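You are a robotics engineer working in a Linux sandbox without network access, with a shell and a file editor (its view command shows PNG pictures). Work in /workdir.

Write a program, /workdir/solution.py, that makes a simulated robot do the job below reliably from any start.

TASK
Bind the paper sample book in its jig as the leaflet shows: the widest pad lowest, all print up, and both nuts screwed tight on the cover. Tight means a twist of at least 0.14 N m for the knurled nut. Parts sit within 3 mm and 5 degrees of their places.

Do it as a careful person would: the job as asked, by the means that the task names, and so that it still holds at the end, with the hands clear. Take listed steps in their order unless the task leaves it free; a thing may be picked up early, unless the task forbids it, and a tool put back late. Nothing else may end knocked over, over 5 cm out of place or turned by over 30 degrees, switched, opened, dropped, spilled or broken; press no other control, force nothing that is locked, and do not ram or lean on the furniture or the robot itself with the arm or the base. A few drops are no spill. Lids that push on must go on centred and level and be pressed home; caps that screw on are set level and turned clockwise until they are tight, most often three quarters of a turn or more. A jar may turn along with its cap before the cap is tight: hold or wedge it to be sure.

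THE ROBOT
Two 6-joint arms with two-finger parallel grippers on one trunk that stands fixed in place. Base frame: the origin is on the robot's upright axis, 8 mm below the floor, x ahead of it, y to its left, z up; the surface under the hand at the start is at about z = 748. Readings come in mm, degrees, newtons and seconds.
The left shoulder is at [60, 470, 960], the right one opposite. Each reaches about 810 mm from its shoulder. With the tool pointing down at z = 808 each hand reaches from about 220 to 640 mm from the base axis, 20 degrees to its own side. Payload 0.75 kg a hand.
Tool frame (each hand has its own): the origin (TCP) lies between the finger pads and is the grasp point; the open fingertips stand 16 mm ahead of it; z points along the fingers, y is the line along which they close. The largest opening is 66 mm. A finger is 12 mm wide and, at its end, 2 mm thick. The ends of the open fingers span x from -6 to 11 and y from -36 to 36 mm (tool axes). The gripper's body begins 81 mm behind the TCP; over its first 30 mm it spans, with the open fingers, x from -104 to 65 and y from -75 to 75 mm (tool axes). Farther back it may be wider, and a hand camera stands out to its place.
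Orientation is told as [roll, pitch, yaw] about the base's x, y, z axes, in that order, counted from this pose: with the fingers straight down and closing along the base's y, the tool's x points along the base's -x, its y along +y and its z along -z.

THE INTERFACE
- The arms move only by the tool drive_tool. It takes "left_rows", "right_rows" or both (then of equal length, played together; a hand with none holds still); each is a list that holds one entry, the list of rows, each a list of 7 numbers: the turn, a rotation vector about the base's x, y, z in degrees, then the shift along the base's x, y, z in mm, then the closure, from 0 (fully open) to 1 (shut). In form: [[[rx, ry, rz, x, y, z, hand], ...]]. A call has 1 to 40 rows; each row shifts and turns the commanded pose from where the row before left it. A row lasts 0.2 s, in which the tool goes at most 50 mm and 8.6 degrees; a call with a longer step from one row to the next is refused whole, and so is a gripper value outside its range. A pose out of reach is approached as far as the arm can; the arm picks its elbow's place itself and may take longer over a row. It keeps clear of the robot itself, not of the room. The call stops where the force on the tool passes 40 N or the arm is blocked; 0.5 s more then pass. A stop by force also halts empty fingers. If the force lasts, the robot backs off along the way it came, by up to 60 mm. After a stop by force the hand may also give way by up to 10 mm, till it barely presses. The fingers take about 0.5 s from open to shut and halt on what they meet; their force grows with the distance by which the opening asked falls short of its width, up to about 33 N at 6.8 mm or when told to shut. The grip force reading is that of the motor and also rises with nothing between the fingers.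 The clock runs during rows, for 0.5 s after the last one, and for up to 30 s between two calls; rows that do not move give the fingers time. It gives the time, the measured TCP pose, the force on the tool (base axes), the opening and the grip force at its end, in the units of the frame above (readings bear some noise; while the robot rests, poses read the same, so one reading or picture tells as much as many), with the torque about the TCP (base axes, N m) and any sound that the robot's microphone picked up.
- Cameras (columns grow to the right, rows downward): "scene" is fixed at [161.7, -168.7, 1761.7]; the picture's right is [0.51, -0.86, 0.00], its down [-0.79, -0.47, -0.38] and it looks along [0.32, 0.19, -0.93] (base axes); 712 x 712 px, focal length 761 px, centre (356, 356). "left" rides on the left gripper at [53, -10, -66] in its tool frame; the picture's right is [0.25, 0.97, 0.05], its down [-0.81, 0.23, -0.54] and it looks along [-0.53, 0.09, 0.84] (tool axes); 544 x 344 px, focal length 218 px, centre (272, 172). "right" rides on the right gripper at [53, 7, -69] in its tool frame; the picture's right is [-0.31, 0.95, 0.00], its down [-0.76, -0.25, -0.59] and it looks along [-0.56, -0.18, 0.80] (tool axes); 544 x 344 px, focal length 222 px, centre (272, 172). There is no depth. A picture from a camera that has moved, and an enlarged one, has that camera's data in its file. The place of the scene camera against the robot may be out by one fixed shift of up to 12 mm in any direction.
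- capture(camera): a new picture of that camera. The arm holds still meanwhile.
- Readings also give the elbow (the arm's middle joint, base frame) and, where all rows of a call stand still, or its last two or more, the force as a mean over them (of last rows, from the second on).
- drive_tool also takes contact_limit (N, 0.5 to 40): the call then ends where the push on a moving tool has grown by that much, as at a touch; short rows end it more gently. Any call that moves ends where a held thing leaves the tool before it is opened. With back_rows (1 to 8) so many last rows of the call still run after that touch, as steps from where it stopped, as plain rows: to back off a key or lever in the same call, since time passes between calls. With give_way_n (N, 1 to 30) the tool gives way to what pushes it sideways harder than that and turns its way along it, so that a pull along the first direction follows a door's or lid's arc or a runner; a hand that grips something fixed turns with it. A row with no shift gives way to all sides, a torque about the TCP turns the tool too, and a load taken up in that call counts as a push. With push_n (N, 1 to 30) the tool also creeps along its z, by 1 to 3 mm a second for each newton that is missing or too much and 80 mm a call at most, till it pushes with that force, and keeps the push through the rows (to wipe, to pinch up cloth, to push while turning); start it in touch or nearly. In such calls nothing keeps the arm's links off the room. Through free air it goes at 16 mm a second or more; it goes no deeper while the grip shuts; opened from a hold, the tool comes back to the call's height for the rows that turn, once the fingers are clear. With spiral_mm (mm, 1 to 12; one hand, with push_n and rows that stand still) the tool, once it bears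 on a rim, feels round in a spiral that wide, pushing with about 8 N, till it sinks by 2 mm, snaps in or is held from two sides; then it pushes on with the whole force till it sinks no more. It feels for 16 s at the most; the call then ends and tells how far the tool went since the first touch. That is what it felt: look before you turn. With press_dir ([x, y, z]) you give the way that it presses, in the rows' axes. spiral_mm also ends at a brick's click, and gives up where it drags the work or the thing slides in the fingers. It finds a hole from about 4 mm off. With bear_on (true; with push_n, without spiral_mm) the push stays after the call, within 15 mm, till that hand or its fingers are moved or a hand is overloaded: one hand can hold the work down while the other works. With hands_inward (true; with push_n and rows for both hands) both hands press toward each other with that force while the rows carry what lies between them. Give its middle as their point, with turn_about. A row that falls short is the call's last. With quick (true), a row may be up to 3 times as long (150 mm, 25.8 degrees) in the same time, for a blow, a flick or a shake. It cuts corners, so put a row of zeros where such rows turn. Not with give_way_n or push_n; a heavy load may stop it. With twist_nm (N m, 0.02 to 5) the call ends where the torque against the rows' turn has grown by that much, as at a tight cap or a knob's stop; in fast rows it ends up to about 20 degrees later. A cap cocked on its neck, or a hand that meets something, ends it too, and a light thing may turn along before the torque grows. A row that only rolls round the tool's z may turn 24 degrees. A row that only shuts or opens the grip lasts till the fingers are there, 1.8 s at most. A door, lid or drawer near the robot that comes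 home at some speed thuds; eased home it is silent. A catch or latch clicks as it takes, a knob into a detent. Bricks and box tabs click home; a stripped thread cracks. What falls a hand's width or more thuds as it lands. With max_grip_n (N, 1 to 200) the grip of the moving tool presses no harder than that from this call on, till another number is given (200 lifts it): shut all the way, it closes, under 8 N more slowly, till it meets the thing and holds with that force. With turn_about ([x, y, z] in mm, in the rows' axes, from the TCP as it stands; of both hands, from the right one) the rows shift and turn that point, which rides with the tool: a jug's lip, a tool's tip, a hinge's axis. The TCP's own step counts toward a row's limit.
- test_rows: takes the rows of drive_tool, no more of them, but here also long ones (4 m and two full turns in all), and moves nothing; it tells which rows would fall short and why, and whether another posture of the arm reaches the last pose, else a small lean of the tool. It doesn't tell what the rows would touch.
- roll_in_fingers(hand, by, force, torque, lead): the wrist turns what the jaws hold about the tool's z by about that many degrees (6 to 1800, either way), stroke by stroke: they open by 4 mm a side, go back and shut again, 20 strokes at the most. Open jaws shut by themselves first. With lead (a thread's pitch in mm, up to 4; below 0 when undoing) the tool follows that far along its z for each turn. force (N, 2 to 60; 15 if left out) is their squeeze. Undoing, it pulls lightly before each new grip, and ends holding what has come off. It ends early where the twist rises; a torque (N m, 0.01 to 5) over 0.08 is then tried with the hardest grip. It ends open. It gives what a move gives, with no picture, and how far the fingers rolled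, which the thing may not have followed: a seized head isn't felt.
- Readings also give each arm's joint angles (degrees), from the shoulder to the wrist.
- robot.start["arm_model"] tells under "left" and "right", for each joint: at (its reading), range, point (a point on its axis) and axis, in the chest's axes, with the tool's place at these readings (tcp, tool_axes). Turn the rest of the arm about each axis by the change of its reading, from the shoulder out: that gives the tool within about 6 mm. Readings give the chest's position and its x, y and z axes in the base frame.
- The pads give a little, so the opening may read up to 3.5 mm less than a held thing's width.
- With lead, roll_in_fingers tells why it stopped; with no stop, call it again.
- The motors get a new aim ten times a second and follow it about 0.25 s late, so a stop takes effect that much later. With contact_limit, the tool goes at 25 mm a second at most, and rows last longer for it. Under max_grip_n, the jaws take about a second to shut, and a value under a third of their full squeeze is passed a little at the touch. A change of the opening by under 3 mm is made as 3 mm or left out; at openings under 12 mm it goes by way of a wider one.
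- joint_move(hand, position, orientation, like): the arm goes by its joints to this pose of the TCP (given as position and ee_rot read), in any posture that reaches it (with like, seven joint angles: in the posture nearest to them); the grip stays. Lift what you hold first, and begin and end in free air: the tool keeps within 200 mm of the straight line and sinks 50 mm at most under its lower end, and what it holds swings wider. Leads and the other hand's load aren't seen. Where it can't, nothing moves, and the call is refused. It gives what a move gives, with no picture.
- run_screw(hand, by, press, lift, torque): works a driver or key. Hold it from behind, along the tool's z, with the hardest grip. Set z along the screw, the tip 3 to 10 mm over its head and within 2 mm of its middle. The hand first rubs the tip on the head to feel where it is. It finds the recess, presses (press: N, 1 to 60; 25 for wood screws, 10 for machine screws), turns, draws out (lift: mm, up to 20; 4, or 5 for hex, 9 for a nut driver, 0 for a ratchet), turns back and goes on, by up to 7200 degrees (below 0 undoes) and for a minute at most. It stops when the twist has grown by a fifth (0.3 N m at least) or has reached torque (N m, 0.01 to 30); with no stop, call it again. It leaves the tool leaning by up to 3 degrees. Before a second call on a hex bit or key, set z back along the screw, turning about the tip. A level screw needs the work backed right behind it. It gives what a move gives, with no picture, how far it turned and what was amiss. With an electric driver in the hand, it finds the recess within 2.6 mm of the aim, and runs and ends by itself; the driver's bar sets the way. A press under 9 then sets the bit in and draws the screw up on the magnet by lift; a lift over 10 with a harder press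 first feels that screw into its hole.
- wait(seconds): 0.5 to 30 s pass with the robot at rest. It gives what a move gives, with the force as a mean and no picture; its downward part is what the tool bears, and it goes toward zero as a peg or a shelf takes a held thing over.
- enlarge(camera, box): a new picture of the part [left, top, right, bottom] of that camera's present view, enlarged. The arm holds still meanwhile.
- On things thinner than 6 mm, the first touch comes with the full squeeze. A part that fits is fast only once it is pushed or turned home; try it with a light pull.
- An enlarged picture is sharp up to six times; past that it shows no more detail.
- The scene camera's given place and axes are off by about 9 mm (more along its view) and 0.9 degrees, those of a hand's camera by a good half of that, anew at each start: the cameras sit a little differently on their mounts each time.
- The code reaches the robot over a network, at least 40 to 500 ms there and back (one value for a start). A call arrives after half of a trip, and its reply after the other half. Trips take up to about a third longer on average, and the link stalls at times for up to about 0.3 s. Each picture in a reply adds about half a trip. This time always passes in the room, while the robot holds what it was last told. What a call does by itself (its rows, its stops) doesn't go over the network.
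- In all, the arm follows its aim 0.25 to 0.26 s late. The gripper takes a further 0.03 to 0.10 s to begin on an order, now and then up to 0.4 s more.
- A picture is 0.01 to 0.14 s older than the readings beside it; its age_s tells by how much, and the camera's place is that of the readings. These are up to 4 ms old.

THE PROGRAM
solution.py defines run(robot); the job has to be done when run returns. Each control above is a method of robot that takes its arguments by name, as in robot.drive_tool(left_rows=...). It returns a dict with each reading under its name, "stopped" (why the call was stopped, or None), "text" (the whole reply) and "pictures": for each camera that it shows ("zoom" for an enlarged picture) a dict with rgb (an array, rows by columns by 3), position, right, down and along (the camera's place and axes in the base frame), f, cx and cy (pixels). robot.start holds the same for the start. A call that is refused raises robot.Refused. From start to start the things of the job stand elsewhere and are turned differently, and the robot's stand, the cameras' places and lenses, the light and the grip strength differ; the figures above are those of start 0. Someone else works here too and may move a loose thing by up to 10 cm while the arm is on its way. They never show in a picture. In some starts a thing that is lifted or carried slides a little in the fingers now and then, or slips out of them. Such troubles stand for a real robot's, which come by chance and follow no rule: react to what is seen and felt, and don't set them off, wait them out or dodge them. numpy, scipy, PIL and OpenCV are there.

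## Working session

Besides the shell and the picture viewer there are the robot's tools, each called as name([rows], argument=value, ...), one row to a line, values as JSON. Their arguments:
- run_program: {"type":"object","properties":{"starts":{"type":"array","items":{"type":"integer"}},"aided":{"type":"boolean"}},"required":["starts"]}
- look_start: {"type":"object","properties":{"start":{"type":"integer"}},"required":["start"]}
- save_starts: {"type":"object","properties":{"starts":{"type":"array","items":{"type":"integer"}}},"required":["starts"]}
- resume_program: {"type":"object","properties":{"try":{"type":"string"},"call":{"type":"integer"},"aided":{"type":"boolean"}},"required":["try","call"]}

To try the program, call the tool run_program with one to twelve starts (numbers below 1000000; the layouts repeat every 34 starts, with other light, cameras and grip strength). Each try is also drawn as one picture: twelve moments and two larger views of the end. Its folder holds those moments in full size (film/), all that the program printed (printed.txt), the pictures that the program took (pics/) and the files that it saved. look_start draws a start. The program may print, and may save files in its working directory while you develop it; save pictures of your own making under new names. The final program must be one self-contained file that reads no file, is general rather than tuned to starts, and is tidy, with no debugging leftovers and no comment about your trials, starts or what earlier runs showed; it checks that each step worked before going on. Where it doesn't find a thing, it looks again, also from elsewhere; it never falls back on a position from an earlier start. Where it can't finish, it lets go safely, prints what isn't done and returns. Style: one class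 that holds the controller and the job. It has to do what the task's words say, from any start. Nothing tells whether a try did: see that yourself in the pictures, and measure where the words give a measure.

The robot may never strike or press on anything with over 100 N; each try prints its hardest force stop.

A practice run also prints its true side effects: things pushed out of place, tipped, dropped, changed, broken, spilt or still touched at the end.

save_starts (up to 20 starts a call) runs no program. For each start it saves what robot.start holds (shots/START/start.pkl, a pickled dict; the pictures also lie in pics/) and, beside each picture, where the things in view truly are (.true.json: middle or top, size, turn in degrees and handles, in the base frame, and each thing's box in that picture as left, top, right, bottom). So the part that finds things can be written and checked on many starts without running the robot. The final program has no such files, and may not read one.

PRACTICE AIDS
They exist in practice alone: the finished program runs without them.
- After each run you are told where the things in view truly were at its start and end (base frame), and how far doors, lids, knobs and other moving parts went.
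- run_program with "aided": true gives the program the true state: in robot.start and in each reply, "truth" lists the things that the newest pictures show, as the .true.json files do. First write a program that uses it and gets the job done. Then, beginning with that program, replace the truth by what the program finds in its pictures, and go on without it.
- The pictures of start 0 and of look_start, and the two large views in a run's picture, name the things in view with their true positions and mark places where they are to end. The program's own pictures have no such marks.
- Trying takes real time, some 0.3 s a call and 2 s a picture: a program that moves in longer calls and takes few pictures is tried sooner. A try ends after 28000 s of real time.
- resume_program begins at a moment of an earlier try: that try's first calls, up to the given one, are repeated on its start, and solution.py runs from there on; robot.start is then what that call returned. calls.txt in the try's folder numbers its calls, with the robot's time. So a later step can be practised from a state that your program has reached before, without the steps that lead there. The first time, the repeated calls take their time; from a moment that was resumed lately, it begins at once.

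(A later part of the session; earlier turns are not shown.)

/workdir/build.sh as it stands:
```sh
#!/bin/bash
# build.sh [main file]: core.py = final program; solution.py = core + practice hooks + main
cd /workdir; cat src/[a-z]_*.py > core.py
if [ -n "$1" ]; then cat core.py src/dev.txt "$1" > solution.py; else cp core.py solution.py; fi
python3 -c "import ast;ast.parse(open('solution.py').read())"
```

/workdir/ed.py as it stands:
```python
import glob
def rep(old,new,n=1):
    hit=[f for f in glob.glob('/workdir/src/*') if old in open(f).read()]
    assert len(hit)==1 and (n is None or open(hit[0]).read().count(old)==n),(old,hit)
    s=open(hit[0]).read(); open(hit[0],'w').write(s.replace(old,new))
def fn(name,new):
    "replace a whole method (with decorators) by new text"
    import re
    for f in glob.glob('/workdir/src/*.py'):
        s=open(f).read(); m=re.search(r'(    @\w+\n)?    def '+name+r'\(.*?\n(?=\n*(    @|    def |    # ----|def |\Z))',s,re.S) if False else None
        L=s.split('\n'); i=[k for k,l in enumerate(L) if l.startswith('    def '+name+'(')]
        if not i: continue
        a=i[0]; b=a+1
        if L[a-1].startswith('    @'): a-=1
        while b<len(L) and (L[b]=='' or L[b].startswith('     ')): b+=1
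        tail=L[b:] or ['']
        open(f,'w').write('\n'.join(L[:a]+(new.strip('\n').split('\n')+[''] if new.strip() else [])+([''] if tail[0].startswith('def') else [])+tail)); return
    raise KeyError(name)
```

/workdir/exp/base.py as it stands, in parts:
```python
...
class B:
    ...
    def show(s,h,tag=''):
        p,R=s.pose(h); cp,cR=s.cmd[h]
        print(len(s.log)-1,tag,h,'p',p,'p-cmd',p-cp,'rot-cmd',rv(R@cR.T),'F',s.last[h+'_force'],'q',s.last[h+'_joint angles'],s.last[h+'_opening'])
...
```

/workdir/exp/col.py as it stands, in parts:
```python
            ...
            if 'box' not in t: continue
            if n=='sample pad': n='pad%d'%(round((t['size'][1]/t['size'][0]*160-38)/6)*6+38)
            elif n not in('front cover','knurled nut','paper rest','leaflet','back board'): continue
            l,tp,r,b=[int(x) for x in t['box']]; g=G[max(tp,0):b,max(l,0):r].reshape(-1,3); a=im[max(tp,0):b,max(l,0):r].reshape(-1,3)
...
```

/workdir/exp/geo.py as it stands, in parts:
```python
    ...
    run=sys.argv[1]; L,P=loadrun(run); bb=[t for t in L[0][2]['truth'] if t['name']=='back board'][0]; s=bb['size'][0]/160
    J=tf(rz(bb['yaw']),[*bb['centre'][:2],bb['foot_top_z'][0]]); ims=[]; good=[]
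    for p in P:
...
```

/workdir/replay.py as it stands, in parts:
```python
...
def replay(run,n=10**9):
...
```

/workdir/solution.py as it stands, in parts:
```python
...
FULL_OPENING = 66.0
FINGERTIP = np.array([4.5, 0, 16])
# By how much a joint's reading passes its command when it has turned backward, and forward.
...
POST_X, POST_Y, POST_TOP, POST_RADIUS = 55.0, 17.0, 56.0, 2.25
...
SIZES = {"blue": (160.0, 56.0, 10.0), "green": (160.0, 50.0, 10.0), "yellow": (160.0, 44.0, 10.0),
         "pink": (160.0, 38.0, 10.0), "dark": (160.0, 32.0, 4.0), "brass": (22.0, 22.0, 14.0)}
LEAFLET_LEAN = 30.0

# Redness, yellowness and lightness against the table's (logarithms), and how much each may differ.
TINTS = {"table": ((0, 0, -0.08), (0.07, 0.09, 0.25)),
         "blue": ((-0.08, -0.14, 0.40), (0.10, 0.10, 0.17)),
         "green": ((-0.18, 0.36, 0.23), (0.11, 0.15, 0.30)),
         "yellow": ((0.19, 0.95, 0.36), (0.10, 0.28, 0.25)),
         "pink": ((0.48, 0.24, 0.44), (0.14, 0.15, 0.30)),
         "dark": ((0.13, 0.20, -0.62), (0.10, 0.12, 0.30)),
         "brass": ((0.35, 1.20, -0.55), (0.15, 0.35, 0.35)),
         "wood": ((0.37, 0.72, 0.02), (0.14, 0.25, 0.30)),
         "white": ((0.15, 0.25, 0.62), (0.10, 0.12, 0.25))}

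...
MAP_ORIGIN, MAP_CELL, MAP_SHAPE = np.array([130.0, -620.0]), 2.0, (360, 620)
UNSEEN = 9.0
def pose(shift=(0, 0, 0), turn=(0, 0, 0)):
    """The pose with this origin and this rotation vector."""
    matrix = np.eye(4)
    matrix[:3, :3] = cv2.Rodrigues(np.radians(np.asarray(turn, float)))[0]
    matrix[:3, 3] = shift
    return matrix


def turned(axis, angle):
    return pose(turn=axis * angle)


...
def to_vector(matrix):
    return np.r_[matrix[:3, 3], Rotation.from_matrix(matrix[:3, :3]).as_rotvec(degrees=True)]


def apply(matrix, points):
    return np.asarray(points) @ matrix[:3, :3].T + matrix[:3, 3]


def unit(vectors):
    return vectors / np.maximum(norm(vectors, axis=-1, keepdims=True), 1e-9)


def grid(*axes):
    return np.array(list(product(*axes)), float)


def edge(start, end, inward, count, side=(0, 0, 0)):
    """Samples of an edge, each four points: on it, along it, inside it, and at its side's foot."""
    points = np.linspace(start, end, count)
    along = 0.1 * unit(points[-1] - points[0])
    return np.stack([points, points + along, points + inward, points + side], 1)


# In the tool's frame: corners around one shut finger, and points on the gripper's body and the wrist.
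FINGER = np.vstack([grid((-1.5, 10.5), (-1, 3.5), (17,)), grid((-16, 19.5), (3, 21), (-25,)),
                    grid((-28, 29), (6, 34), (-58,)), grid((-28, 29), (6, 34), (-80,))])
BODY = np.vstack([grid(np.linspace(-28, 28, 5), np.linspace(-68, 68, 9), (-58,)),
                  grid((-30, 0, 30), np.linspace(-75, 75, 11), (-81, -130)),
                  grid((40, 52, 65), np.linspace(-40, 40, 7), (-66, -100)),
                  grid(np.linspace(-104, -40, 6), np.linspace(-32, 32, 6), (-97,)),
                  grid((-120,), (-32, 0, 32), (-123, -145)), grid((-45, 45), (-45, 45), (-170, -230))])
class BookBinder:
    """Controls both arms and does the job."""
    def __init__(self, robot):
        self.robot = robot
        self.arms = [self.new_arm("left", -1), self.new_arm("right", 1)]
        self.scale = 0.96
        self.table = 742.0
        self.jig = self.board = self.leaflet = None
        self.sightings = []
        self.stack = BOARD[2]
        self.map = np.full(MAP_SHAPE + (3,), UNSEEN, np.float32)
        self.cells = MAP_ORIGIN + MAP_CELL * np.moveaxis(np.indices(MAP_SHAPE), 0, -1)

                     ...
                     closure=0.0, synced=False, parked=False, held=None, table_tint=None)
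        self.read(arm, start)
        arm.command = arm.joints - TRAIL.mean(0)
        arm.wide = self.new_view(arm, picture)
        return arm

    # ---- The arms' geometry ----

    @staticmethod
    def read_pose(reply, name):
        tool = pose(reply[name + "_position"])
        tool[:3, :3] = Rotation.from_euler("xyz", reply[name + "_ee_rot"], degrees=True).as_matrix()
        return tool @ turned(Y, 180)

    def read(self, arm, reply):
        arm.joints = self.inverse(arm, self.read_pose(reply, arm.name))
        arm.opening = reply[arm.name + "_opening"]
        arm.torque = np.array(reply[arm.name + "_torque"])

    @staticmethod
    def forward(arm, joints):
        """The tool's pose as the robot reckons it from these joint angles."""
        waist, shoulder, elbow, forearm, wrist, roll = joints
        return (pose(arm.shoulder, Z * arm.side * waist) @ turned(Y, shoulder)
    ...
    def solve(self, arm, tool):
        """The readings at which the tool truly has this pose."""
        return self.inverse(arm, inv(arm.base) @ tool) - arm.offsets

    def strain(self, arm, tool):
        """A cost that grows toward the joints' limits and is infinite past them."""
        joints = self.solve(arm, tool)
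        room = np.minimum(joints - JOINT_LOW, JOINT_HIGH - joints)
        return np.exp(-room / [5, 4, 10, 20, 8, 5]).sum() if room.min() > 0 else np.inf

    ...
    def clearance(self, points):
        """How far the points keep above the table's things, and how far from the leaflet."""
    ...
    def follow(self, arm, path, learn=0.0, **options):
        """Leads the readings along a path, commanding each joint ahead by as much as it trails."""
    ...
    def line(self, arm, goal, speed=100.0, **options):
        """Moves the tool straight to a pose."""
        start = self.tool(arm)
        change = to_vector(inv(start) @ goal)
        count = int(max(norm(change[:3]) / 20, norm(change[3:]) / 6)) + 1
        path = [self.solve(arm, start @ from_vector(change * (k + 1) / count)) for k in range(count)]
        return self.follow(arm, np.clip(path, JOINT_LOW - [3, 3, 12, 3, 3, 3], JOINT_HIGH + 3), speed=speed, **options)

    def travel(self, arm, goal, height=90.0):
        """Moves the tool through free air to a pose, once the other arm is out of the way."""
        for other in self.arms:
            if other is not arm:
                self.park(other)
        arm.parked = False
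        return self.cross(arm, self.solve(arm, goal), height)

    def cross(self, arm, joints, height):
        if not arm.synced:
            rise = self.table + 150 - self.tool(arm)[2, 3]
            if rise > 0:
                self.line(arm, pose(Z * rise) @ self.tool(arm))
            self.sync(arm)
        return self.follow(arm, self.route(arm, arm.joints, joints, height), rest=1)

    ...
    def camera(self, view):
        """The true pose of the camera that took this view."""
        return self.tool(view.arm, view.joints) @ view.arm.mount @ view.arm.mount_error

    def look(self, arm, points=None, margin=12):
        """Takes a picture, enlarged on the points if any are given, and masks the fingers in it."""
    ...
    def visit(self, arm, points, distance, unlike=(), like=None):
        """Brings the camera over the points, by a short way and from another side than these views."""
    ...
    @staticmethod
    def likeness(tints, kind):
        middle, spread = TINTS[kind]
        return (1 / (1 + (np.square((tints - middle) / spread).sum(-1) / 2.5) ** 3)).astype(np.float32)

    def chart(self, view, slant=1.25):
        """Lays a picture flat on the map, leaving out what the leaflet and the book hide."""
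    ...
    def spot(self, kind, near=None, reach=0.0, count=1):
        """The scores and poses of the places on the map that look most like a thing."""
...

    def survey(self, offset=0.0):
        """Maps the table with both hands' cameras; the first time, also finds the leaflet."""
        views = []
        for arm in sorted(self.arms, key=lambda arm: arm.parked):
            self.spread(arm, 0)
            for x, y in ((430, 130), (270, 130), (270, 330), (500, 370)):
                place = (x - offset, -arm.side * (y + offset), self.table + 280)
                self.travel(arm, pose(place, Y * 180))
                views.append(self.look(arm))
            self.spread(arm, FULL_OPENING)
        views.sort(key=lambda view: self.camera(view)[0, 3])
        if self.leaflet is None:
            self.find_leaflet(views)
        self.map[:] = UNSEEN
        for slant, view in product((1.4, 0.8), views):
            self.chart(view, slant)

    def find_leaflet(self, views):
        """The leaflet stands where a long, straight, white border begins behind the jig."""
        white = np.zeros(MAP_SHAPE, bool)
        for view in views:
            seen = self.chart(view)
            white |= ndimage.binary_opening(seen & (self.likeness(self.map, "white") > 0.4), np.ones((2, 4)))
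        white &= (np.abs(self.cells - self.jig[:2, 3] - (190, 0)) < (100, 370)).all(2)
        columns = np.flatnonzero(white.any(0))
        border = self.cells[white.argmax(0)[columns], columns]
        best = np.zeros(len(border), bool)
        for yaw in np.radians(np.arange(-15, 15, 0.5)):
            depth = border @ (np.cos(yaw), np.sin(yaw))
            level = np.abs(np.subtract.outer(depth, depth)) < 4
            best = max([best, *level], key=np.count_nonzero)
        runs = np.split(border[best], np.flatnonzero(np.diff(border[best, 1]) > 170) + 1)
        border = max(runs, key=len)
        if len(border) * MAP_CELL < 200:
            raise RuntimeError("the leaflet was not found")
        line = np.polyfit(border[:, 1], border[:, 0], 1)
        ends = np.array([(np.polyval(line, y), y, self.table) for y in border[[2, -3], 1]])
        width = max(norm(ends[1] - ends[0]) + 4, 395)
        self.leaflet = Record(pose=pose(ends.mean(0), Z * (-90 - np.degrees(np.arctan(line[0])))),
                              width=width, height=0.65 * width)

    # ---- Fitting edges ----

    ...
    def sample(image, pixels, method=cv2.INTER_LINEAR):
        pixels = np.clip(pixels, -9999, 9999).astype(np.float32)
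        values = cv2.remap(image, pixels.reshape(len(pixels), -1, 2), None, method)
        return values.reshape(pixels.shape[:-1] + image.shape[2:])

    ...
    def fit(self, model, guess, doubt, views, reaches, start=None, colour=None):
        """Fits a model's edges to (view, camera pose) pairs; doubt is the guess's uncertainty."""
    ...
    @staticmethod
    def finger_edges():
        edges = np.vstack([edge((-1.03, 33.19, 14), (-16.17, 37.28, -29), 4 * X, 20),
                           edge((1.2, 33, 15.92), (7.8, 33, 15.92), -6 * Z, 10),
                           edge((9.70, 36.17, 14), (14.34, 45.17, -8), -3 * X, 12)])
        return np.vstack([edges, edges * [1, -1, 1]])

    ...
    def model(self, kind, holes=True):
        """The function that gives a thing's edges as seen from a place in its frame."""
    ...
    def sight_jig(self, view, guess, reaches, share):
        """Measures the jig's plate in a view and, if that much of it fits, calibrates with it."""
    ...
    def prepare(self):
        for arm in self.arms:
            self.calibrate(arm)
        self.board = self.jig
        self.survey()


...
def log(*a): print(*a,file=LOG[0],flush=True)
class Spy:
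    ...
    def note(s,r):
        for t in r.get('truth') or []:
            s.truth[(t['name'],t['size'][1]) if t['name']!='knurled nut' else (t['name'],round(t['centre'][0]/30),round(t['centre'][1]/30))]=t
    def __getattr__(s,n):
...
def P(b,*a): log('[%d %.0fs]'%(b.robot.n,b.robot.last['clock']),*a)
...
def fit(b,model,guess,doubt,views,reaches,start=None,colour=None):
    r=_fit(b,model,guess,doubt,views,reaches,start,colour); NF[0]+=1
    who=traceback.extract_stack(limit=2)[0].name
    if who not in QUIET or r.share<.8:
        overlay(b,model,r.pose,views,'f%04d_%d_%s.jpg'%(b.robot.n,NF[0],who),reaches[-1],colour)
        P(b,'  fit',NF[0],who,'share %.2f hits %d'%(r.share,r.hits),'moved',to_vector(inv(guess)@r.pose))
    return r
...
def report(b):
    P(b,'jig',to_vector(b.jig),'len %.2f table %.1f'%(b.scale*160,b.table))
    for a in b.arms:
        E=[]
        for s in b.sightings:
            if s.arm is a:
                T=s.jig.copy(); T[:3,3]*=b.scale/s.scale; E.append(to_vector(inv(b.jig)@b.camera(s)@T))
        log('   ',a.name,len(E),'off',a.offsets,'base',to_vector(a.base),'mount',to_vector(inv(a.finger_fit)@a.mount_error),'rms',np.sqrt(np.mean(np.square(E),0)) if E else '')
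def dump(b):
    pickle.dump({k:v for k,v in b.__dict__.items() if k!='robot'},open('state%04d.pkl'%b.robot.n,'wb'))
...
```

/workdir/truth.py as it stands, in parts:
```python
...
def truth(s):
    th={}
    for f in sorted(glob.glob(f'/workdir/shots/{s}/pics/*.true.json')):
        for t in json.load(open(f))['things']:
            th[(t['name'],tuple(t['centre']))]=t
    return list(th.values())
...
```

View /workdir/pics/a.png

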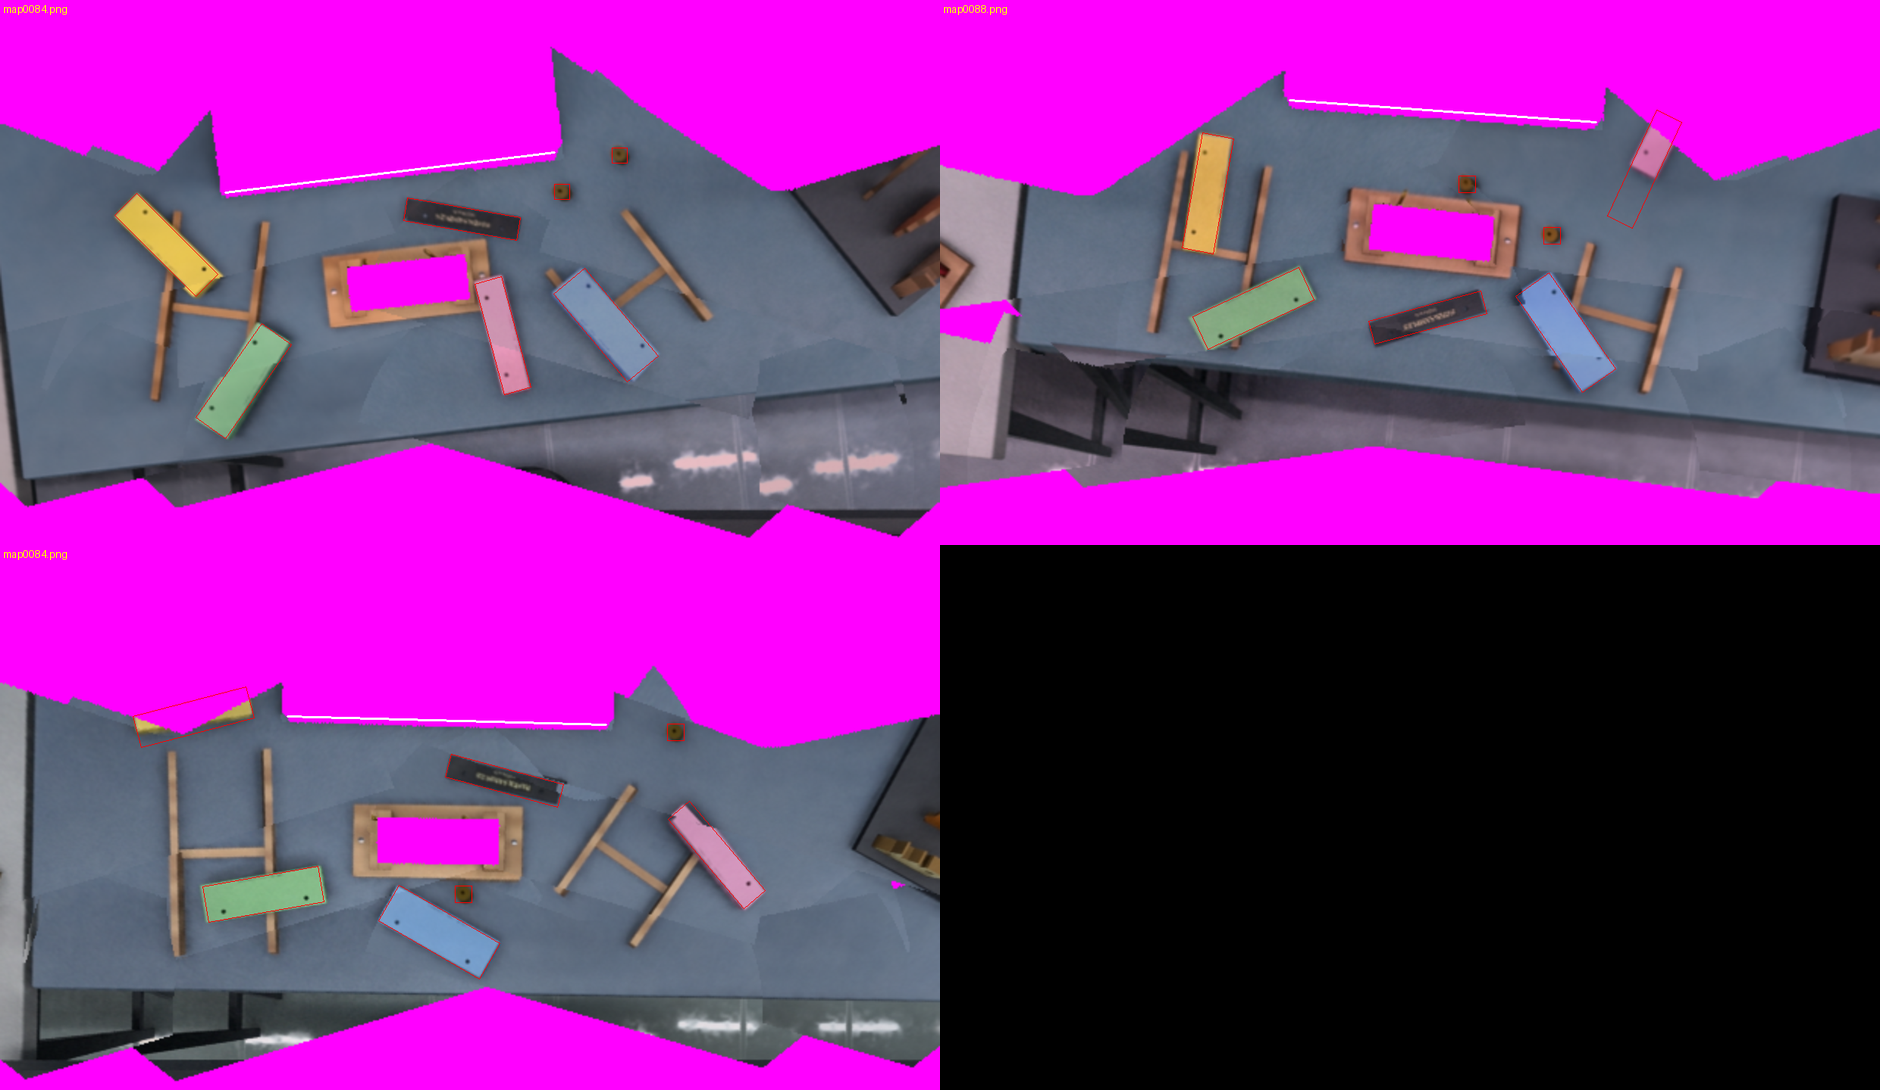

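```bash
cd /workdir
python3 - <<'E'
from ed import *
fn('finger_edges','''
    @staticmethod
    def finger_edges():
        edges = np.vstack([edge((-2.1, 33.2, 14.2), (-17.2, 37.3, -28.8), 4 * X, 20),
                           edge((0.1, 33, 16.1), (6.7, 33, 16.1), -6 * Z, 10),
                           edge((8.65, 36.15, 14.2), (13.3, 45.15, -7.8), -3 * X, 12)])
        return np.vstack([edges, edges * [1, -1, 1]])
''')
rep("FINGERTIP = np.array([4.5, 0, 16])","FINGERTIP = np.array([3.4, 0, 16])")
rep("grid((-1.5, 10.5), (-1, 3.5), (17,)), grid((-16, 19.5), (3, 21), (-25,))","grid((-2.5, 9.5), (-1, 3.5), (17,)), grid((-17, 18.5), (3, 21), (-25,))")
fn('likeness','''
    def likeness(self, tints, kind):
        middle, spread = TINTS[kind]
        unlike = (tints - middle - self.cast * (kind != "table")) / spread
        return (1 / (1 + (np.square(unlike).sum(-1) / 2.5) ** 3)).astype(np.float32)
''')
rep("        self.sightings = []\n","        self.sightings = []\n        self.cast = np.zeros(3)\n")
rep('"white": ((0.15, 0.25, 0.62), (0.10, 0.12, 0.25))','"white": ((0.15, 0.25, 0.68), (0.12, 0.15, 0.28))')
rep('"brass": ((0.35, 1.20, -0.55), (0.15, 0.35, 0.35))','"brass": ((0.35, 1.35, -0.45), (0.15, 0.45, 0.5))')
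fn('survey','''
    def survey(self, offset=0.0):
        """Maps the table with both hands' cameras; the first time, also finds the leaflet."""
        views = []
        for arm in sorted(self.arms, key=lambda arm: arm.parked):
            for x, y, closure in ((430, 130, 1), (270, 130, 1), (270, 330, 1), (500, 370, 1), (570, 380, 0)):
                arm.closure = closure
                self.travel(arm, pose((x - offset, -arm.side * (y + offset), self.table + 280), Y * 180))
                views.append(self.look(arm))
        views.sort(key=lambda view: self.camera(view)[0, 3])
        if self.leaflet is None:
            self.find_leaflet(views)
        self.map[:] = UNSEEN
        for slant, view in product((1.4, 0.8), views):
            self.chart(view, slant)
''')
rep('''        white = np.zeros(MAP_SHAPE, bool)
        for view in views:
            seen = self.chart(view)
            white |= ndimage.binary_opening(seen & (self.likeness(self.map, "white") > 0.4), np.ones((2, 4)))
        white &= (np.abs(self.cells - self.jig[:2, 3] - (190, 0)) < (100, 370)).all(2)
''','''        behind = (np.abs(self.cells - self.jig[:2, 3] - (190, 0)) < (100, 370)).all(2)
        white, tints = np.zeros(MAP_SHAPE, bool), []
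        for view in views:
            paper = self.chart(view) & behind & (self.likeness(self.map, "white") > 0.4)
            white |= ndimage.binary_opening(paper, np.ones((2, 4)))
            tints.append(self.map[paper])
''')
rep('''                              width=width, height=0.65 * width)
''','''                              width=width, height=0.65 * width)
        self.cast = (np.median(np.vstack(tints), 0) - TINTS["white"][0]) * (1, 1, 0)
''')
rep('''    def travel(self, arm, goal''','''    def settle(self, arm, goal, points, across, up, tries=8):
        """Corrects the tool's pose till these points of its frame are that near their goal."""
        for remaining in range(tries, -1, -1):
            tool = self.tool(arm)
            error = apply(goal, points) - apply(tool, points)
            level = abs(error[:, 2].mean()) < up
            if level and norm(error[:, :2], axis=1).max() < across:
                return True
            target = self.solve(arm, goal)
            if level:
                # The shoulder and the elbow move in jerks, so small errors are left to the other joints.
                marks, weight = np.vstack([points, points.mean(0) + 40 * np.eye(3)]), np.ones((len(points) + 3, 3))
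                weight[:-3, :2] = 8
                slope = [(weight * (apply(self.tool(arm, arm.joints + step), marks) - apply(tool, marks))).ravel()
                         for step in np.eye(6)]
                wanted = weight * (apply(goal, marks) - apply(tool, marks) - Z * error[:, 2].mean())
                system = np.vstack([np.transpose(slope), np.diag([1, 200, 20, 1, 1, 1])])
                target = arm.joints + np.linalg.lstsq(system, np.r_[wanted.ravel(), np.zeros(6)], rcond=None)[0]
            if not (remaining and self.follow(arm, [target], learn=0.4, rest=1)):
                return False

    def travel(self, arm, goal''')
E
cat > src/f_pick.py <<'E'
    # ---- Finding and picking up ----

    def find(self, kind, near=None):
        """Measures the pose of a loose thing; of two nuts, the one nearer to a place."""
        for offset in (0.0, 40.0, None):
            places = [(score, place) for score, place in self.spot(kind, count=3) if score > 0.12]
            if near is not None:
                places.sort(key=lambda found: norm(found[1][:3, 3] - near) / 2000 - min(found[0], 0.6))
            for _, place in places:
                found = self.inspect(kind, place)
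                if found is not None:
                    return found
            if offset is not None:
                self.survey(offset)
        raise RuntimeError(f"the {NAMES[kind]} was not found")

    def inspect(self, kind, place):
        """Looks at a place from two sides; gives the thing's pose if it is there or close by."""
        arm = min(self.arms, key=lambda arm: norm(place[:3, 3] - arm.shoulder) + 60 * arm.parked)
        arm.closure = 0.0
        for _ in range(3):
            self.visit(arm, apply(place, self.outline(kind)), 250)
            self.chart(self.look(arm))
            (score, place), before = self.spot(kind, place[:3, 3], 15)[0], place
            if score < 0.5:
                score, place = self.spot(kind, before[:3, 3], 130)[0]
            if score < 0.2:
                return None
            if norm(place[:3, 3] - before[:3, 3]) > 30:
                continue
            points = apply(place @ pose(6 * Z), self.outline(kind))
            views = [self.look(arm, points, 16)]
            self.visit(arm, points, 190, unlike=views)
            views.append(self.look(arm, points, 24))
            found = self.measure(kind, place, [(view, self.camera(view)) for view in views])
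            if found.share > 0.6:
                return found.pose
        return None

    def measure(self, kind, place, views):
        """Fits a thing that lies near a place, maybe raised or tilted, and either way round."""
        if kind == "brass":
            return self.fit(self.model(kind), place, (8, 8, 8, 1, 1, 0.01), views, (8, 5, 3, 1.5, 1))
        starts = [place @ pose(Z * rise, Y * tilt) for rise, tilt in ((0, 0), (12, 0), (12, 10), (12, -10))]
        rough = max((self.fit(self.model(kind, holes=False), place @ pose(6 * Z), (10, 10, 10, 8, 8, 5), views,
                              (10, 7, 4, 2, 1), start) for start in starts), key=lambda found: found.hits)
        return max((self.fit(self.model(kind), rough.pose @ turned(Z, yaw), (2,) * 6, views, (1.5, 1))
                    for yaw in (0, 180)), key=lambda found: found.hits)

    def grasps(self, kind):
        """Costs and poses of the tool in a thing's frame; a lean sends the wrist toward the tool's -x."""
        choices = product((0,), range(0, 36, 5), (0,)) if kind == "brass" else product(
            (0, 180), range(-5, 36, 5), range(-36, 37, 9))
        height = {"brass": 7.0, "dark": 0.0}.get(kind, 2.0)
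        return [(((lean - 12) / 40) ** 2 + (along / 45) ** 2,
                 turned(Z, yaw) @ pose((along, 0, height + abs(lean) / 15), X * 180) @ turned(Y, lean) @ pose(-FINGERTIP))
                for yaw, lean, along in choices]

    def effort(self, arm, kind, grasp, place, on_book=False):
        """The least cost of holding a thing at a place, and the pose of the thing for it."""
        best = (np.inf, place)
        beside = grid((-8, 0, 8), np.outer((-1, 1), SIZES[kind][1] * self.scale / 2 + np.array([4, 8, 12])).ravel(), (16,))
        for yaw in range(0, 360, 15 if kind == "brass" else 360):
            thing = place @ turned(Z, yaw)
            tool = thing @ grasp
            cost = self.strain(arm, tool)
            if cost < best[0]:
                cost = max(cost, self.strain(arm, thing @ pose(50 * Z) @ grasp))
                gap = min(self.clearance(apply(tool, BODY)))
                cost += np.exp(1 - gap / 6) if gap > 3 else np.inf
            if cost < best[0] and not on_book:
                cells = (apply(tool, beside + X * FINGERTIP[0])[:, :2] - MAP_ORIGIN) / MAP_CELL
                tints = self.sample(self.map, cells[:, ::-1], cv2.INTER_NEAREST)
                cost += 4 * (1 - np.maximum(self.likeness(tints, "table"), self.likeness(tints, kind)).mean())
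            best = min(best, (cost, thing), key=lambda choice: choice[0])
        return best

    def options(self, kind, place, on_book=False):
        return [Record(arm=arm, grasp=grasp, cost=own / 2 + cost, place=thing)
                for arm, (own, grasp) in product(self.arms, self.grasps(kind))
                for cost, thing in [self.effort(arm, kind, grasp, place, on_book)]]

    def free_places(self, kind):
        """Poses on the bare table in which a thing can be laid down and taken anew."""
        bare = ndimage.binary_closing(self.likeness(self.map, "table") > 0.3)
        room = cv2.distanceTransform(bare.astype(np.uint8), cv2.DIST_L2, 3) * MAP_CELL
        places, outline = [], self.outline(kind)
        for x, y, yaw in product(range(240, 620, 20), range(-400, 401, 25), range(0, 360, 360 if kind == "brass" else 30)):
            place = pose((x, y, self.table), Z * yaw) @ pose(turn=to_vector(self.jig)[3:])
            cells = (apply(place, outline)[:, :2] - MAP_ORIGIN) / MAP_CELL
            if self.sample(room, cells[:, ::-1]).min() > 14:
                places.append(place)
        return [places[index] for index in np.random.default_rng(len(places)).permutation(len(places))[:250]]

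    def plan(self, kind, place, seat):
        """A grasp that takes a thing to its seat, or else one and the place where it changes grip."""
        starts, ends = self.options(kind, place), self.options(kind, seat, True)
        start, end = min(zip(starts, ends), key=lambda pair: pair[0].cost + pair[1].cost)
        best = Record(cost=start.cost + end.cost, take=start, goal=end.place, direct=True)
        starts, ends = ([option for arm in self.arms for option in sorted(
            (option for option in options if option.arm is arm and option.cost < np.inf),
            key=lambda option: option.cost)[:12]] for options in (starts, ends))
        if starts and ends and best.cost > REGRASP_COST:
            for stop in self.free_places(kind):
                first = min(((option.cost + cost, option, goal) for option in starts
                             for cost, goal in [self.effort(option.arm, kind, option.grasp, stop)]), key=lambda c: c[0])
                cost = REGRASP_COST + first[0]
                if cost < best.cost:
                    cost += min(option.cost + self.effort(option.arm, kind, option.grasp, stop)[0] for option in ends)
                if cost < best.cost:
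                    best = Record(cost=cost, take=first[1], goal=first[2], direct=False)
        if best.cost == np.inf:
            raise RuntimeError(f"the {NAMES[kind]} cannot be reached")
        return best

    def pick(self, kind, take):
        """Takes a thing up; tells whether it is in the hand."""
        arm, place, grasp = take.arm, take.place, take.grasp
        width = SIZES[kind][1] * self.scale
        tips = FINGERTIP + grid((0,), (-width / 2, width / 2), (0,))
        arm.closure = 0.0
        self.travel(arm, place @ pose(50 * Z) @ grasp, 60.0)
        for height, opening, reaches in ((50, FULL_OPENING, (7, 4, 2, 1)), (18, width + 12, (3, 1.5, 0.7))):
            arm.closure = max(0.0, 1 - opening / FULL_OPENING)
            self.line(arm, place @ pose(height * Z) @ grasp, learn=0.7, rest=1)
            view = self.look(arm, apply(place, self.outline(kind)), 24)
            found = self.fit(self.model(kind), place, np.multiply(self.freedom(kind), (4, 4, 1, 1, 1, 2)),
                             [(view, self.camera(view))], reaches)
            if found.share < 0.5:
                return False
            place = found.pose
        self.settle(arm, place @ pose(18 * Z) @ grasp, tips, 1.2, 4)
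        self.line(arm, place @ grasp, 50.0, rest=1)
        for extra in (1, 3, 5):
            if apply(inv(place) @ self.tool(arm), FINGERTIP)[2] > apply(grasp, FINGERTIP)[2] + SIZES[kind][2] / 3 - 1.5:
                self.line(arm, place @ pose(-extra * Z) @ grasp, 50.0)
        self.spread(arm, 0, max_grip_n=GRIP)
        arm.held = Record(kind=kind, pose=inv(self.tool(arm)) @ place)
        arm.held.pose[1, 3] = 0
        if abs(arm.opening - width + 1) < 5:
            self.line(arm, pose(40 * Z) @ self.tool(arm), rest=1)
            if self.check_held(arm):
                return True
            self.line(arm, place @ pose(3 * Z) @ grasp)
        self.let_go(arm)
        return False

    @staticmethod
    def freedom(kind):
        """A nut's turn about its own axis does not show."""
        return (1, 1, 1, 1, 1, 0.001 if kind == "brass" else 1)

    def check_held(self, arm):
        """Measures how the thing sits in the fingers; tells whether it is still there."""
        held = arm.held
        if arm.opening < SIZES[held.kind][1] * self.scale - 7:
            return False
        view = self.look(arm, apply(self.tool(arm) @ held.pose, self.outline(held.kind)), 24)
        for reaches in ((2, 1, 0.5), (10, 6, 3, 1.5, 1, 0.5)):
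            found = self.fit(self.model(held.kind), held.pose, np.multiply(self.freedom(held.kind), (5, 1, 3, 3, 5, 1)),
                             [(view, arm.mount @ arm.mount_error)], reaches)
            if found.share > 0.7:
                break
        if found.share > 0.45:
            held.pose = found.pose
        return found.share > 0.45

    def let_go(self, arm):
        self.spread(arm, SIZES[arm.held.kind][1] * self.scale + 12)
        arm.held = None
        self.line(arm, pose(45 * Z) @ self.tool(arm))

    def lay_down(self, arm, place):
        goal = place @ inv(arm.held.pose)
        self.travel(arm, pose(30 * Z) @ goal, CARRY_HEIGHT)
        self.line(arm, pose(12 * Z) @ goal, learn=0.7)
        self.line(arm, pose(-1 * Z) @ goal, 50.0)
        self.let_go(arm)

    def fetch(self, kind, seat):
        """Gets a thing into a hand that can bring it to its seat; gives that arm and the seat's pose for it."""
        place = None
        for _ in range(8):
            place = self.find(kind, seat[:3, 3]) if place is None else place
            plan = self.plan(kind, place, seat)
            if self.pick(kind, plan.take):
                self.wipe(kind, place)
                if plan.direct:
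                    return plan.take.arm, plan.goal
                self.lay_down(plan.take.arm, plan.goal)
                place = plan.goal
            place = self.inspect(kind, place)
        raise RuntimeError(f"the {NAMES[kind]} could not be picked up")

    def wipe(self, kind, place):
        """Takes a thing off the map."""
        local = np.abs((self.cells - place[:2, 3]) @ place[:2, :2])
        self.map[(local < np.array(SIZES[kind][:2]) / 2 + 8).all(2) & (self.likeness(self.map, kind) > 0.1)] = 0

E
cat > src/g_bind.py <<'E'
    # ---- Binding ----

    def post_edges(self, eye):
        """The outlines of what shows of the posts above the stack, in the board's frame."""
        groups = []
        for x in (-POST_X, POST_X):
            foot, top = (np.array([x, POST_Y, z]) * self.scale for z in (self.stack + 2, POST_TOP - 1.5))
            out = unit(np.cross(Z, eye - foot)) * POST_RADIUS * self.scale
            groups.append(np.vstack([edge(foot + sign * out, top + sign * out, -sign * 0.6 * out, 14) for sign in (-1, 1)]))
        return groups

    def seat(self, kind):
        """Where a part belongs on the stack."""
        return self.board @ pose(np.array([0, POST_Y, self.stack]) * self.scale - self.holes(kind).mean(0))

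    def view_book(self, arm):
        """Looks at the book from two sides, and measures where its posts stand within the jig's play."""
        arm.closure, views = 0.0, []
        for _ in range(2):
            self.visit(arm, apply(self.jig @ pose(15 * Z), self.outline("wood")), 215, unlike=views)
            self.sight_jig(self.look(arm, apply(self.jig, self.outline("wood"))), self.jig, (3, 1.5, 1), 0.6)
            views.append(self.look(arm, apply(self.jig, grid((-82, 82), (-28, 28), (self.stack, POST_TOP)) * self.scale), 5))
        views = [(view, self.camera(view)) for view in views]
        found = self.fit(self.post_edges, self.jig, (0.5, 0.5, 0.01, 0.01, 0.01, 0.4), views, (2, 1.2, 0.8))
        self.board = found.pose if found.share > 0.3 else self.jig
        return views

    def engage(self, arm, seat):
        """Lowers the held thing until the posts are in its holes; tells whether it is still held."""
        kind = arm.held.kind
        tips = (POST_TOP - self.stack) * self.scale
        self.travel(arm, seat @ pose(Z * (tips + 18)) @ inv(arm.held.pose), CARRY_HEIGHT)
        for attempt in range(24):
            if not self.check_held(arm):
                return False
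            grasp, holes = inv(arm.held.pose), apply(arm.held.pose, self.holes(kind))
            aim = seat @ pose(apply(turned(Z, 137.5 * attempt), X * 0.45 * np.sqrt(max(attempt - 1, 0))))
            self.line(arm, aim @ pose(Z * (tips + 10)) @ grasp, learn=0.7)
            self.line(arm, aim @ pose(Z * (tips + 3.5)) @ grasp, 40.0, learn=0.4, rest=1)
            self.settle(arm, aim @ pose(Z * (tips + 3.5)) @ grasp, holes, 0.45, 2.2)
            self.line(arm, aim @ pose(Z * (tips - 6)) @ grasp, 25.0, rest=1)
            if not self.check_held(arm):
                return False
            if apply(inv(seat) @ self.tool(arm) @ arm.held.pose, self.holes(kind))[:, 2].max() < tips - 2.5:
                return True
            self.line(arm, pose(16 * Z) @ self.tool(arm))
        raise RuntimeError(f"the {NAMES[kind]} does not go over the posts")

    def add(self, kind):
        """Puts a pad or the cover over the posts and down on the stack."""
        for _ in range(4):
            arm, seat = self.fetch(kind, self.seat(kind))
            if self.engage(arm, seat):
                self.line(arm, seat @ inv(arm.held.pose), 40.0)
            self.let_go(arm)
            self.stack += SIZES[kind][2]
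            found = self.fit(self.model(kind), seat, (2, 2, 3, 2, 2, 2), self.view_book(arm), (4, 2, 1))
            if found.share > 0.5 and np.abs(to_vector(inv(seat) @ found.pose)).max() < 2.5:
                return
            self.stack -= SIZES[kind][2]
            raise RuntimeError("not seated")

E
cat >> src/dev.txt <<'E'
def trace(name,before=None,after=None):
    f=getattr(BookBinder,name)
    def g(b,*a,**k):
        if before: before(b,*a,**k)
        r=f(b,*a,**k)
        if after: after(b,r,*a,**k)
        return r
    setattr(BookBinder,name,g)
SEAT=[None]
def gdesc(G): return 'lean %.0f e %.0f flip %d'%(np.degrees(np.arcsin(G[2,0])),apply(G,FINGERTIP)[0],G[0,0]<0)
trace('plan',after=lambda b,r,kind,place,seat:P(b,'PLAN',kind,to_vector(place),r.take.arm.name,gdesc(r.take.grasp),'cost %.2f'%r.cost,'direct' if r.direct else to_vector(r.goal)))
trace('pick',after=lambda b,r,kind,take:P(b,'PICK',kind,r,take.arm.opening,to_vector(take.grasp@take.arm.held.pose) if r else ''))
trace('engage',before=lambda b,arm,seat:SEAT.__setitem__(0,seat),after=lambda b,r,arm,seat:P(b,'ENGAGED',r))
trace('let_go',before=lambda b,arm:SEAT.__setitem__(0,None))
trace('view_book',after=lambda b,r,arm:P(b,'BOARD',to_vector(inv(b.jig)@b.board)))
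def _drv(b,r,arm,*a,**k):
    if SEAT[0] is not None and arm.held:
        H=apply(inv(SEAT[0])@b.tool(arm)@arm.held.pose,b.holes(arm.held.kind))-b.holes(arm.held.kind)-Z*(POST_TOP-b.stack)*b.scale
        P(b,'     holes',H.ravel(),'lag',arm.joints-arm.command,traceback.extract_stack(limit=4)[0].name)
trace('drive',after=_drv)
E
cat > exp/m2.py <<'E'
def main(b):
    b.prepare(); b.view_book(min(b.arms,key=lambda a:a.parked)); report(b); dump(b)
    for k in ('blue','green','yellow','pink','dark'):
        b.add(k); P(b,'ADDED',k); dump(b)
    report(b)
E
python3 - <<'E'
from ed import *
rep("LEAFLET_LEAN = 30.0\n",'''NAMES = {"blue": "blue pad", "green": "green pad", "yellow": "yellow pad", "pink": "pink pad",
         "dark": "front cover", "brass": "nut"}
LEAFLET_LEAN = 30.0

GRIP, CARRY_HEIGHT, REGRASP_COST = 20.0, 45.0, 2.0
''')
E
./build.sh exp/m2.py; cat > exp/plans.py <<'E'
import sys; sys.path.insert(0,'/workdir')
from solution import *; from truth import *
for s in range(34):
    T=truth(s)+(truth(s+34))
    if not T: continue
    b=BookBinder(Record(start=start(s))); bb=[t for t in T if t['name']=='back board'][0]; b.scale=bb['size'][0]/160; b.jig=b.board=pose((*bb['centre'][:2],bb['foot_top_z'][0]),Z*bb['yaw']); b.table=b.jig[2,3]-8*b.scale
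    L=[t for t in T if t['name']=='leaflet']
    b.leaflet=Record(pose=pose((*L[0]['centre'][:2],b.table),Z*L[0]['yaw'])@pose(-Y*L[0]['size'][1]/2),width=L[0]['size'][0],height=L[0]['size'][2]) if L else Record(pose=b.jig@pose((0,152,-8)),width=430,height=275)
    loc=(b.cells-b.jig[:2,3])@b.jig[:2,:2]; b.map[(loc[...,1]>-190)&(loc[...,1]<150)|(np.abs(loc[...,0])>280)&(loc[...,1]>0)]=0; b.map[(np.abs(loc)<(115,50)).all(2)]=1
    out=[]; seen=set()
    for t in T:
        if (t['name'],tuple(t['centre'])) in seen: continue
        seen.add((t['name'],tuple(t['centre'])))
        k={'front cover':'dark','knurled nut':'brass'}.get(t['name']) or (min(list(SIZES)[:4],key=lambda k:abs(SIZES[k][1]*b.scale-t['size'][1])) if t['name']=='sample pad' else None)
        if not k: continue
        place=pose(t['centre']-Z*t['size'][2]/2,Z*t['yaw']); b.stack=4+10*list(SIZES).index(k) if k!='brass' else 48
        seat=b.seat(k) if k!='brass' else b.board@pose(np.array([-55,17,48])*b.scale)
        try: p=b.plan(k,place,seat); out.append('%s %s %.1f%s'%(k[:2],p.take.arm.name[0],p.cost,'' if p.direct else '*'))
        except RuntimeError as e: out.append(k+' FAIL %s %s'%(t['centre'],t['yaw']))
    print(s,' | '.join(sorted(out)))
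E
sed -i 's/^from solution import/from core import/' exp/plans.py; time python3 exp/plans.py
```

```text
0 bl r 0.2 | br r 0.3 | br r 0.5 | da r 0.1 | gr l 0.4 | pi r 0.1 | yellow FAIL [687.0, 237.0, 753.0] -22.0
1 bl r 0.2 | br r 1.0 | br r 1.9 | da l 0.9 | gr l 0.9 | pi r 0.1 | ye l 2.3
2 bl r 3.2* | br l 0.1 | br r 0.2 | da l 0.3 | gr l 0.6 | pi r 0.9 | ye l 2.5*
3 bl r 1.2 | br l 0.1 | br r 2.1* | da l 0.1 | gr l 0.3 | pi r 0.8 | ye l 0.7
4 bl r 0.2 | br l 0.1 | br l 0.1 | da l 0.1 | gr l 1.0 | pi r 0.1 | ye l 0.2
5 bl r 2.3* | br l 2.1 | br r 2.1* | da l 3.3 | gr l 0.1 | pi l 0.1 | ye l 0.1
6 bl r 0.5 | br r 0.6 | da r 0.1 | gr l 0.4 | pi r 0.1 | ye l 0.4
7 bl l 0.3 | br l 0.1 | br r 1.2 | da r 2.8* | gr l 0.2 | pi r 1.5 | ye l 0.7
9 blue FAIL [676.0, -300.0, 741.0] 126.0 | br l 0.5 | br r 1.0 | da l 0.2 | gr l 0.4 | pi r 0.7 | ye l 0.1
10 bl r 0.7 | br l 0.2 | br r 1.0 | da l 0.2 | gr l 0.3 | pi l 0.1 | ye l 2.1
11 bl r 0.3 | br l 0.1 | br r 4.7 | da l 0.2 | gr l 0.2 | pi r 0.1 | ye l 0.1
12 bl r 2.8* | br l 0.2 | br l 0.9 | da l 2.6* | gr l 1.9 | pi r 2.8* | ye l 2.7*
13 bl r 0.7 | br r 0.4 | br r 0.4 | da r 0.8 | gr l 0.6 | pi r 2.6* | ye l 2.6*
14 bl r 2.3* | br r 2.4* | br r 2.4* | da r 5.5* | gr l 0.4 | pi r 2.2* | ye l 0.1
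15 bl l 0.2 | br r 2.1* | br r 2.2* | da l 0.3 | gr l 0.3 | pink FAIL [585.0, -26.0, 752.0] 93.0 | ye l 0.3
16 bl r 1.5 | br r 0.7 | br r 1.8 | da l 0.8 | gr l 0.8 | pi r 0.7 | ye l 0.4
17 bl r 0.5 | br l 0.8 | br r 0.4 | da l 0.5 | gr r 1.1 | pi r 1.0 | ye l 1.5
18 bl r 0.3 | br l 0.3 | br r 0.2 | da l 0.7 | gr r 0.2 | pi r 0.1 | ye l 0.7
19 bl r 2.7* | br r 1.9 | br r 2.0 | da l 1.0 | gr l 1.3 | pi r 1.2 | ye l 0.3
20 bl r 0.4 | br r 0.2 | br r 0.2 | da l 1.0 | gr l 1.2 | pi r 0.1 | ye l 3.0*
21 bl r 0.9 | br l 0.0 | br r 3.5 | da l 0.1 | gr l 0.4 | pi l 0.1 | ye l 0.1
22 bl r 2.3* | br l 0.0 | br l 0.4 | da l 0.1 | gr l 0.2 | pi l 0.8 | ye l 0.1
23 bl r 1.0 | br l 0.1 | br l 0.2 | da l 0.1 | gr l 0.2 | pi r 0.7 | ye l 0.6
24 bl r 0.3 | br r 0.3 | br r 1.6 | da l 2.5* | gr l 0.9 | pi r 0.9 | ye l 2.5*
25 bl r 1.8 | br l 0.3 | br r 1.5 | da l 2.1 | gr l 0.5 | pi r 0.3 | ye r 0.2
26 bl r 0.4 | br r 0.8 | br r 4.9 | da l 0.3 | gr r 0.3 | pi r 0.2 | ye l 2.5*
27 bl r 0.3 | br r 0.1 | br r 0.3 | da l 1.0 | green FAIL [632.0, 185.0, 741.0] -111.0 | pi r 0.2 | ye r 0.1
28 bl r 0.8 | br r 3.9 | brass FAIL [575.0, 2.0, 748.0] 125.0 | da l 0.8 | gr l 0.5 | pi r 2.3* | ye l 0.5
29 bl r 0.8 | br r 0.8 | br r 0.8 | da l 0.6 | gr l 0.7 | pi l 0.7 | yellow FAIL [578.0, 159.0, 765.0] -112.0
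30 bl r 2.8* | br r 1.4 | br r 6.0* | da r 2.9* | gr l 2.8* | pi r 5.1* | ye l 2.9*
31 bl r 1.1 | br r 0.1 | br r 0.2 | da l 1.0 | da l 1.0 | gr l 0.9 | pi r 0.1 | ye l 2.3*
32 bl r 0.3 | br r 0.3 | br r 0.3 | da l 0.5 | gr l 0.5 | pi r 0.2 | ye l 2.3*
33 bl r 3.3* | br l 0.3 | br r 0.8 | da l 1.6 | gr l 0.8 | pi r 1.2 | ye l 2.6*
real	1m48.878s
user	1m48.634s
sys	0m0.156s
```

run_program(starts=[7], aided=true)

```text
start 7: the program ran to its end; ended at 320 s after 183 calls; force stops 0; side effects: none; picture: runs/014_start7/film.png
truly, at the start (base frame, mm): sample pad middle [342.0, 39.0, 744.0], turned 61.0 degrees; sample pad middle [392.0, 264.0, 757.0], turned 99.0 degrees; sample pad middle [641.0, 364.0, 744.0], turned -81.0 degrees; sample pad middle [439.0, -324.0, 753.0], turned -138.0 degrees; front cover middle [546.0, -44.0, 741.0], turned 77.0 degrees; knurled nut middle [391.0, 6.0, 746.0], turned 143.0 degrees; knurled nut middle [606.0, -271.0, 746.0], turned 52.0 degrees; paper rest middle [448.0, 324.0, 745.0], turned -88.0 degrees; back board middle [462.0, 41.0, 774.0], turned -91.0 degrees; paper rest middle [429.0, -216.0, 745.0], turned -125.0 degrees; leaflet middle [722.0, 27.0, 873.0], turned -92.0 degrees
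truly, at the end (base frame, mm): sample pad middle [462.0, 40.0, 755.0], turned -91.0 degrees; sample pad middle [466.0, 40.0, 791.0], turned -91.0 degrees; sample pad middle [641.0, 364.0, 744.0], turned -81.0 degrees; sample pad middle [439.0, -324.0, 753.0], turned -138.0 degrees; front cover middle [546.0, -44.0, 741.0], turned 77.0 degrees; knurled nut middle [391.0, 6.0, 746.0], turned 143.0 degrees; knurled nut middle [606.0, -271.0, 746.0], turned 52.0 degrees; back board middle [463.0, 40.0, 774.0], turned -91.0 degrees; leaflet middle [722.0, 27.0, 873.0], turned -92.0 degrees; paper rest middle [448.0, 324.0, 745.0], turned -88.0 degrees; paper rest middle [429.0, -216.0, 745.0], turned -125.0 degrees; dinosaur skull middle [444.0, -568.0, 766.0], turned -119.0 degrees; horn piece middle [399.0, -650.0, 771.0], turned -119.0 degrees; neck frill middle [476.0, -626.0, 782.0], turned -119.0 degrees; small leg frame middle [524.0, -653.0, 795.0], turned -119.0 degrees; leg holder middle [500.0, -639.0, 746.0], turned -119.0 degrees
EXC RuntimeError('not seated')
```

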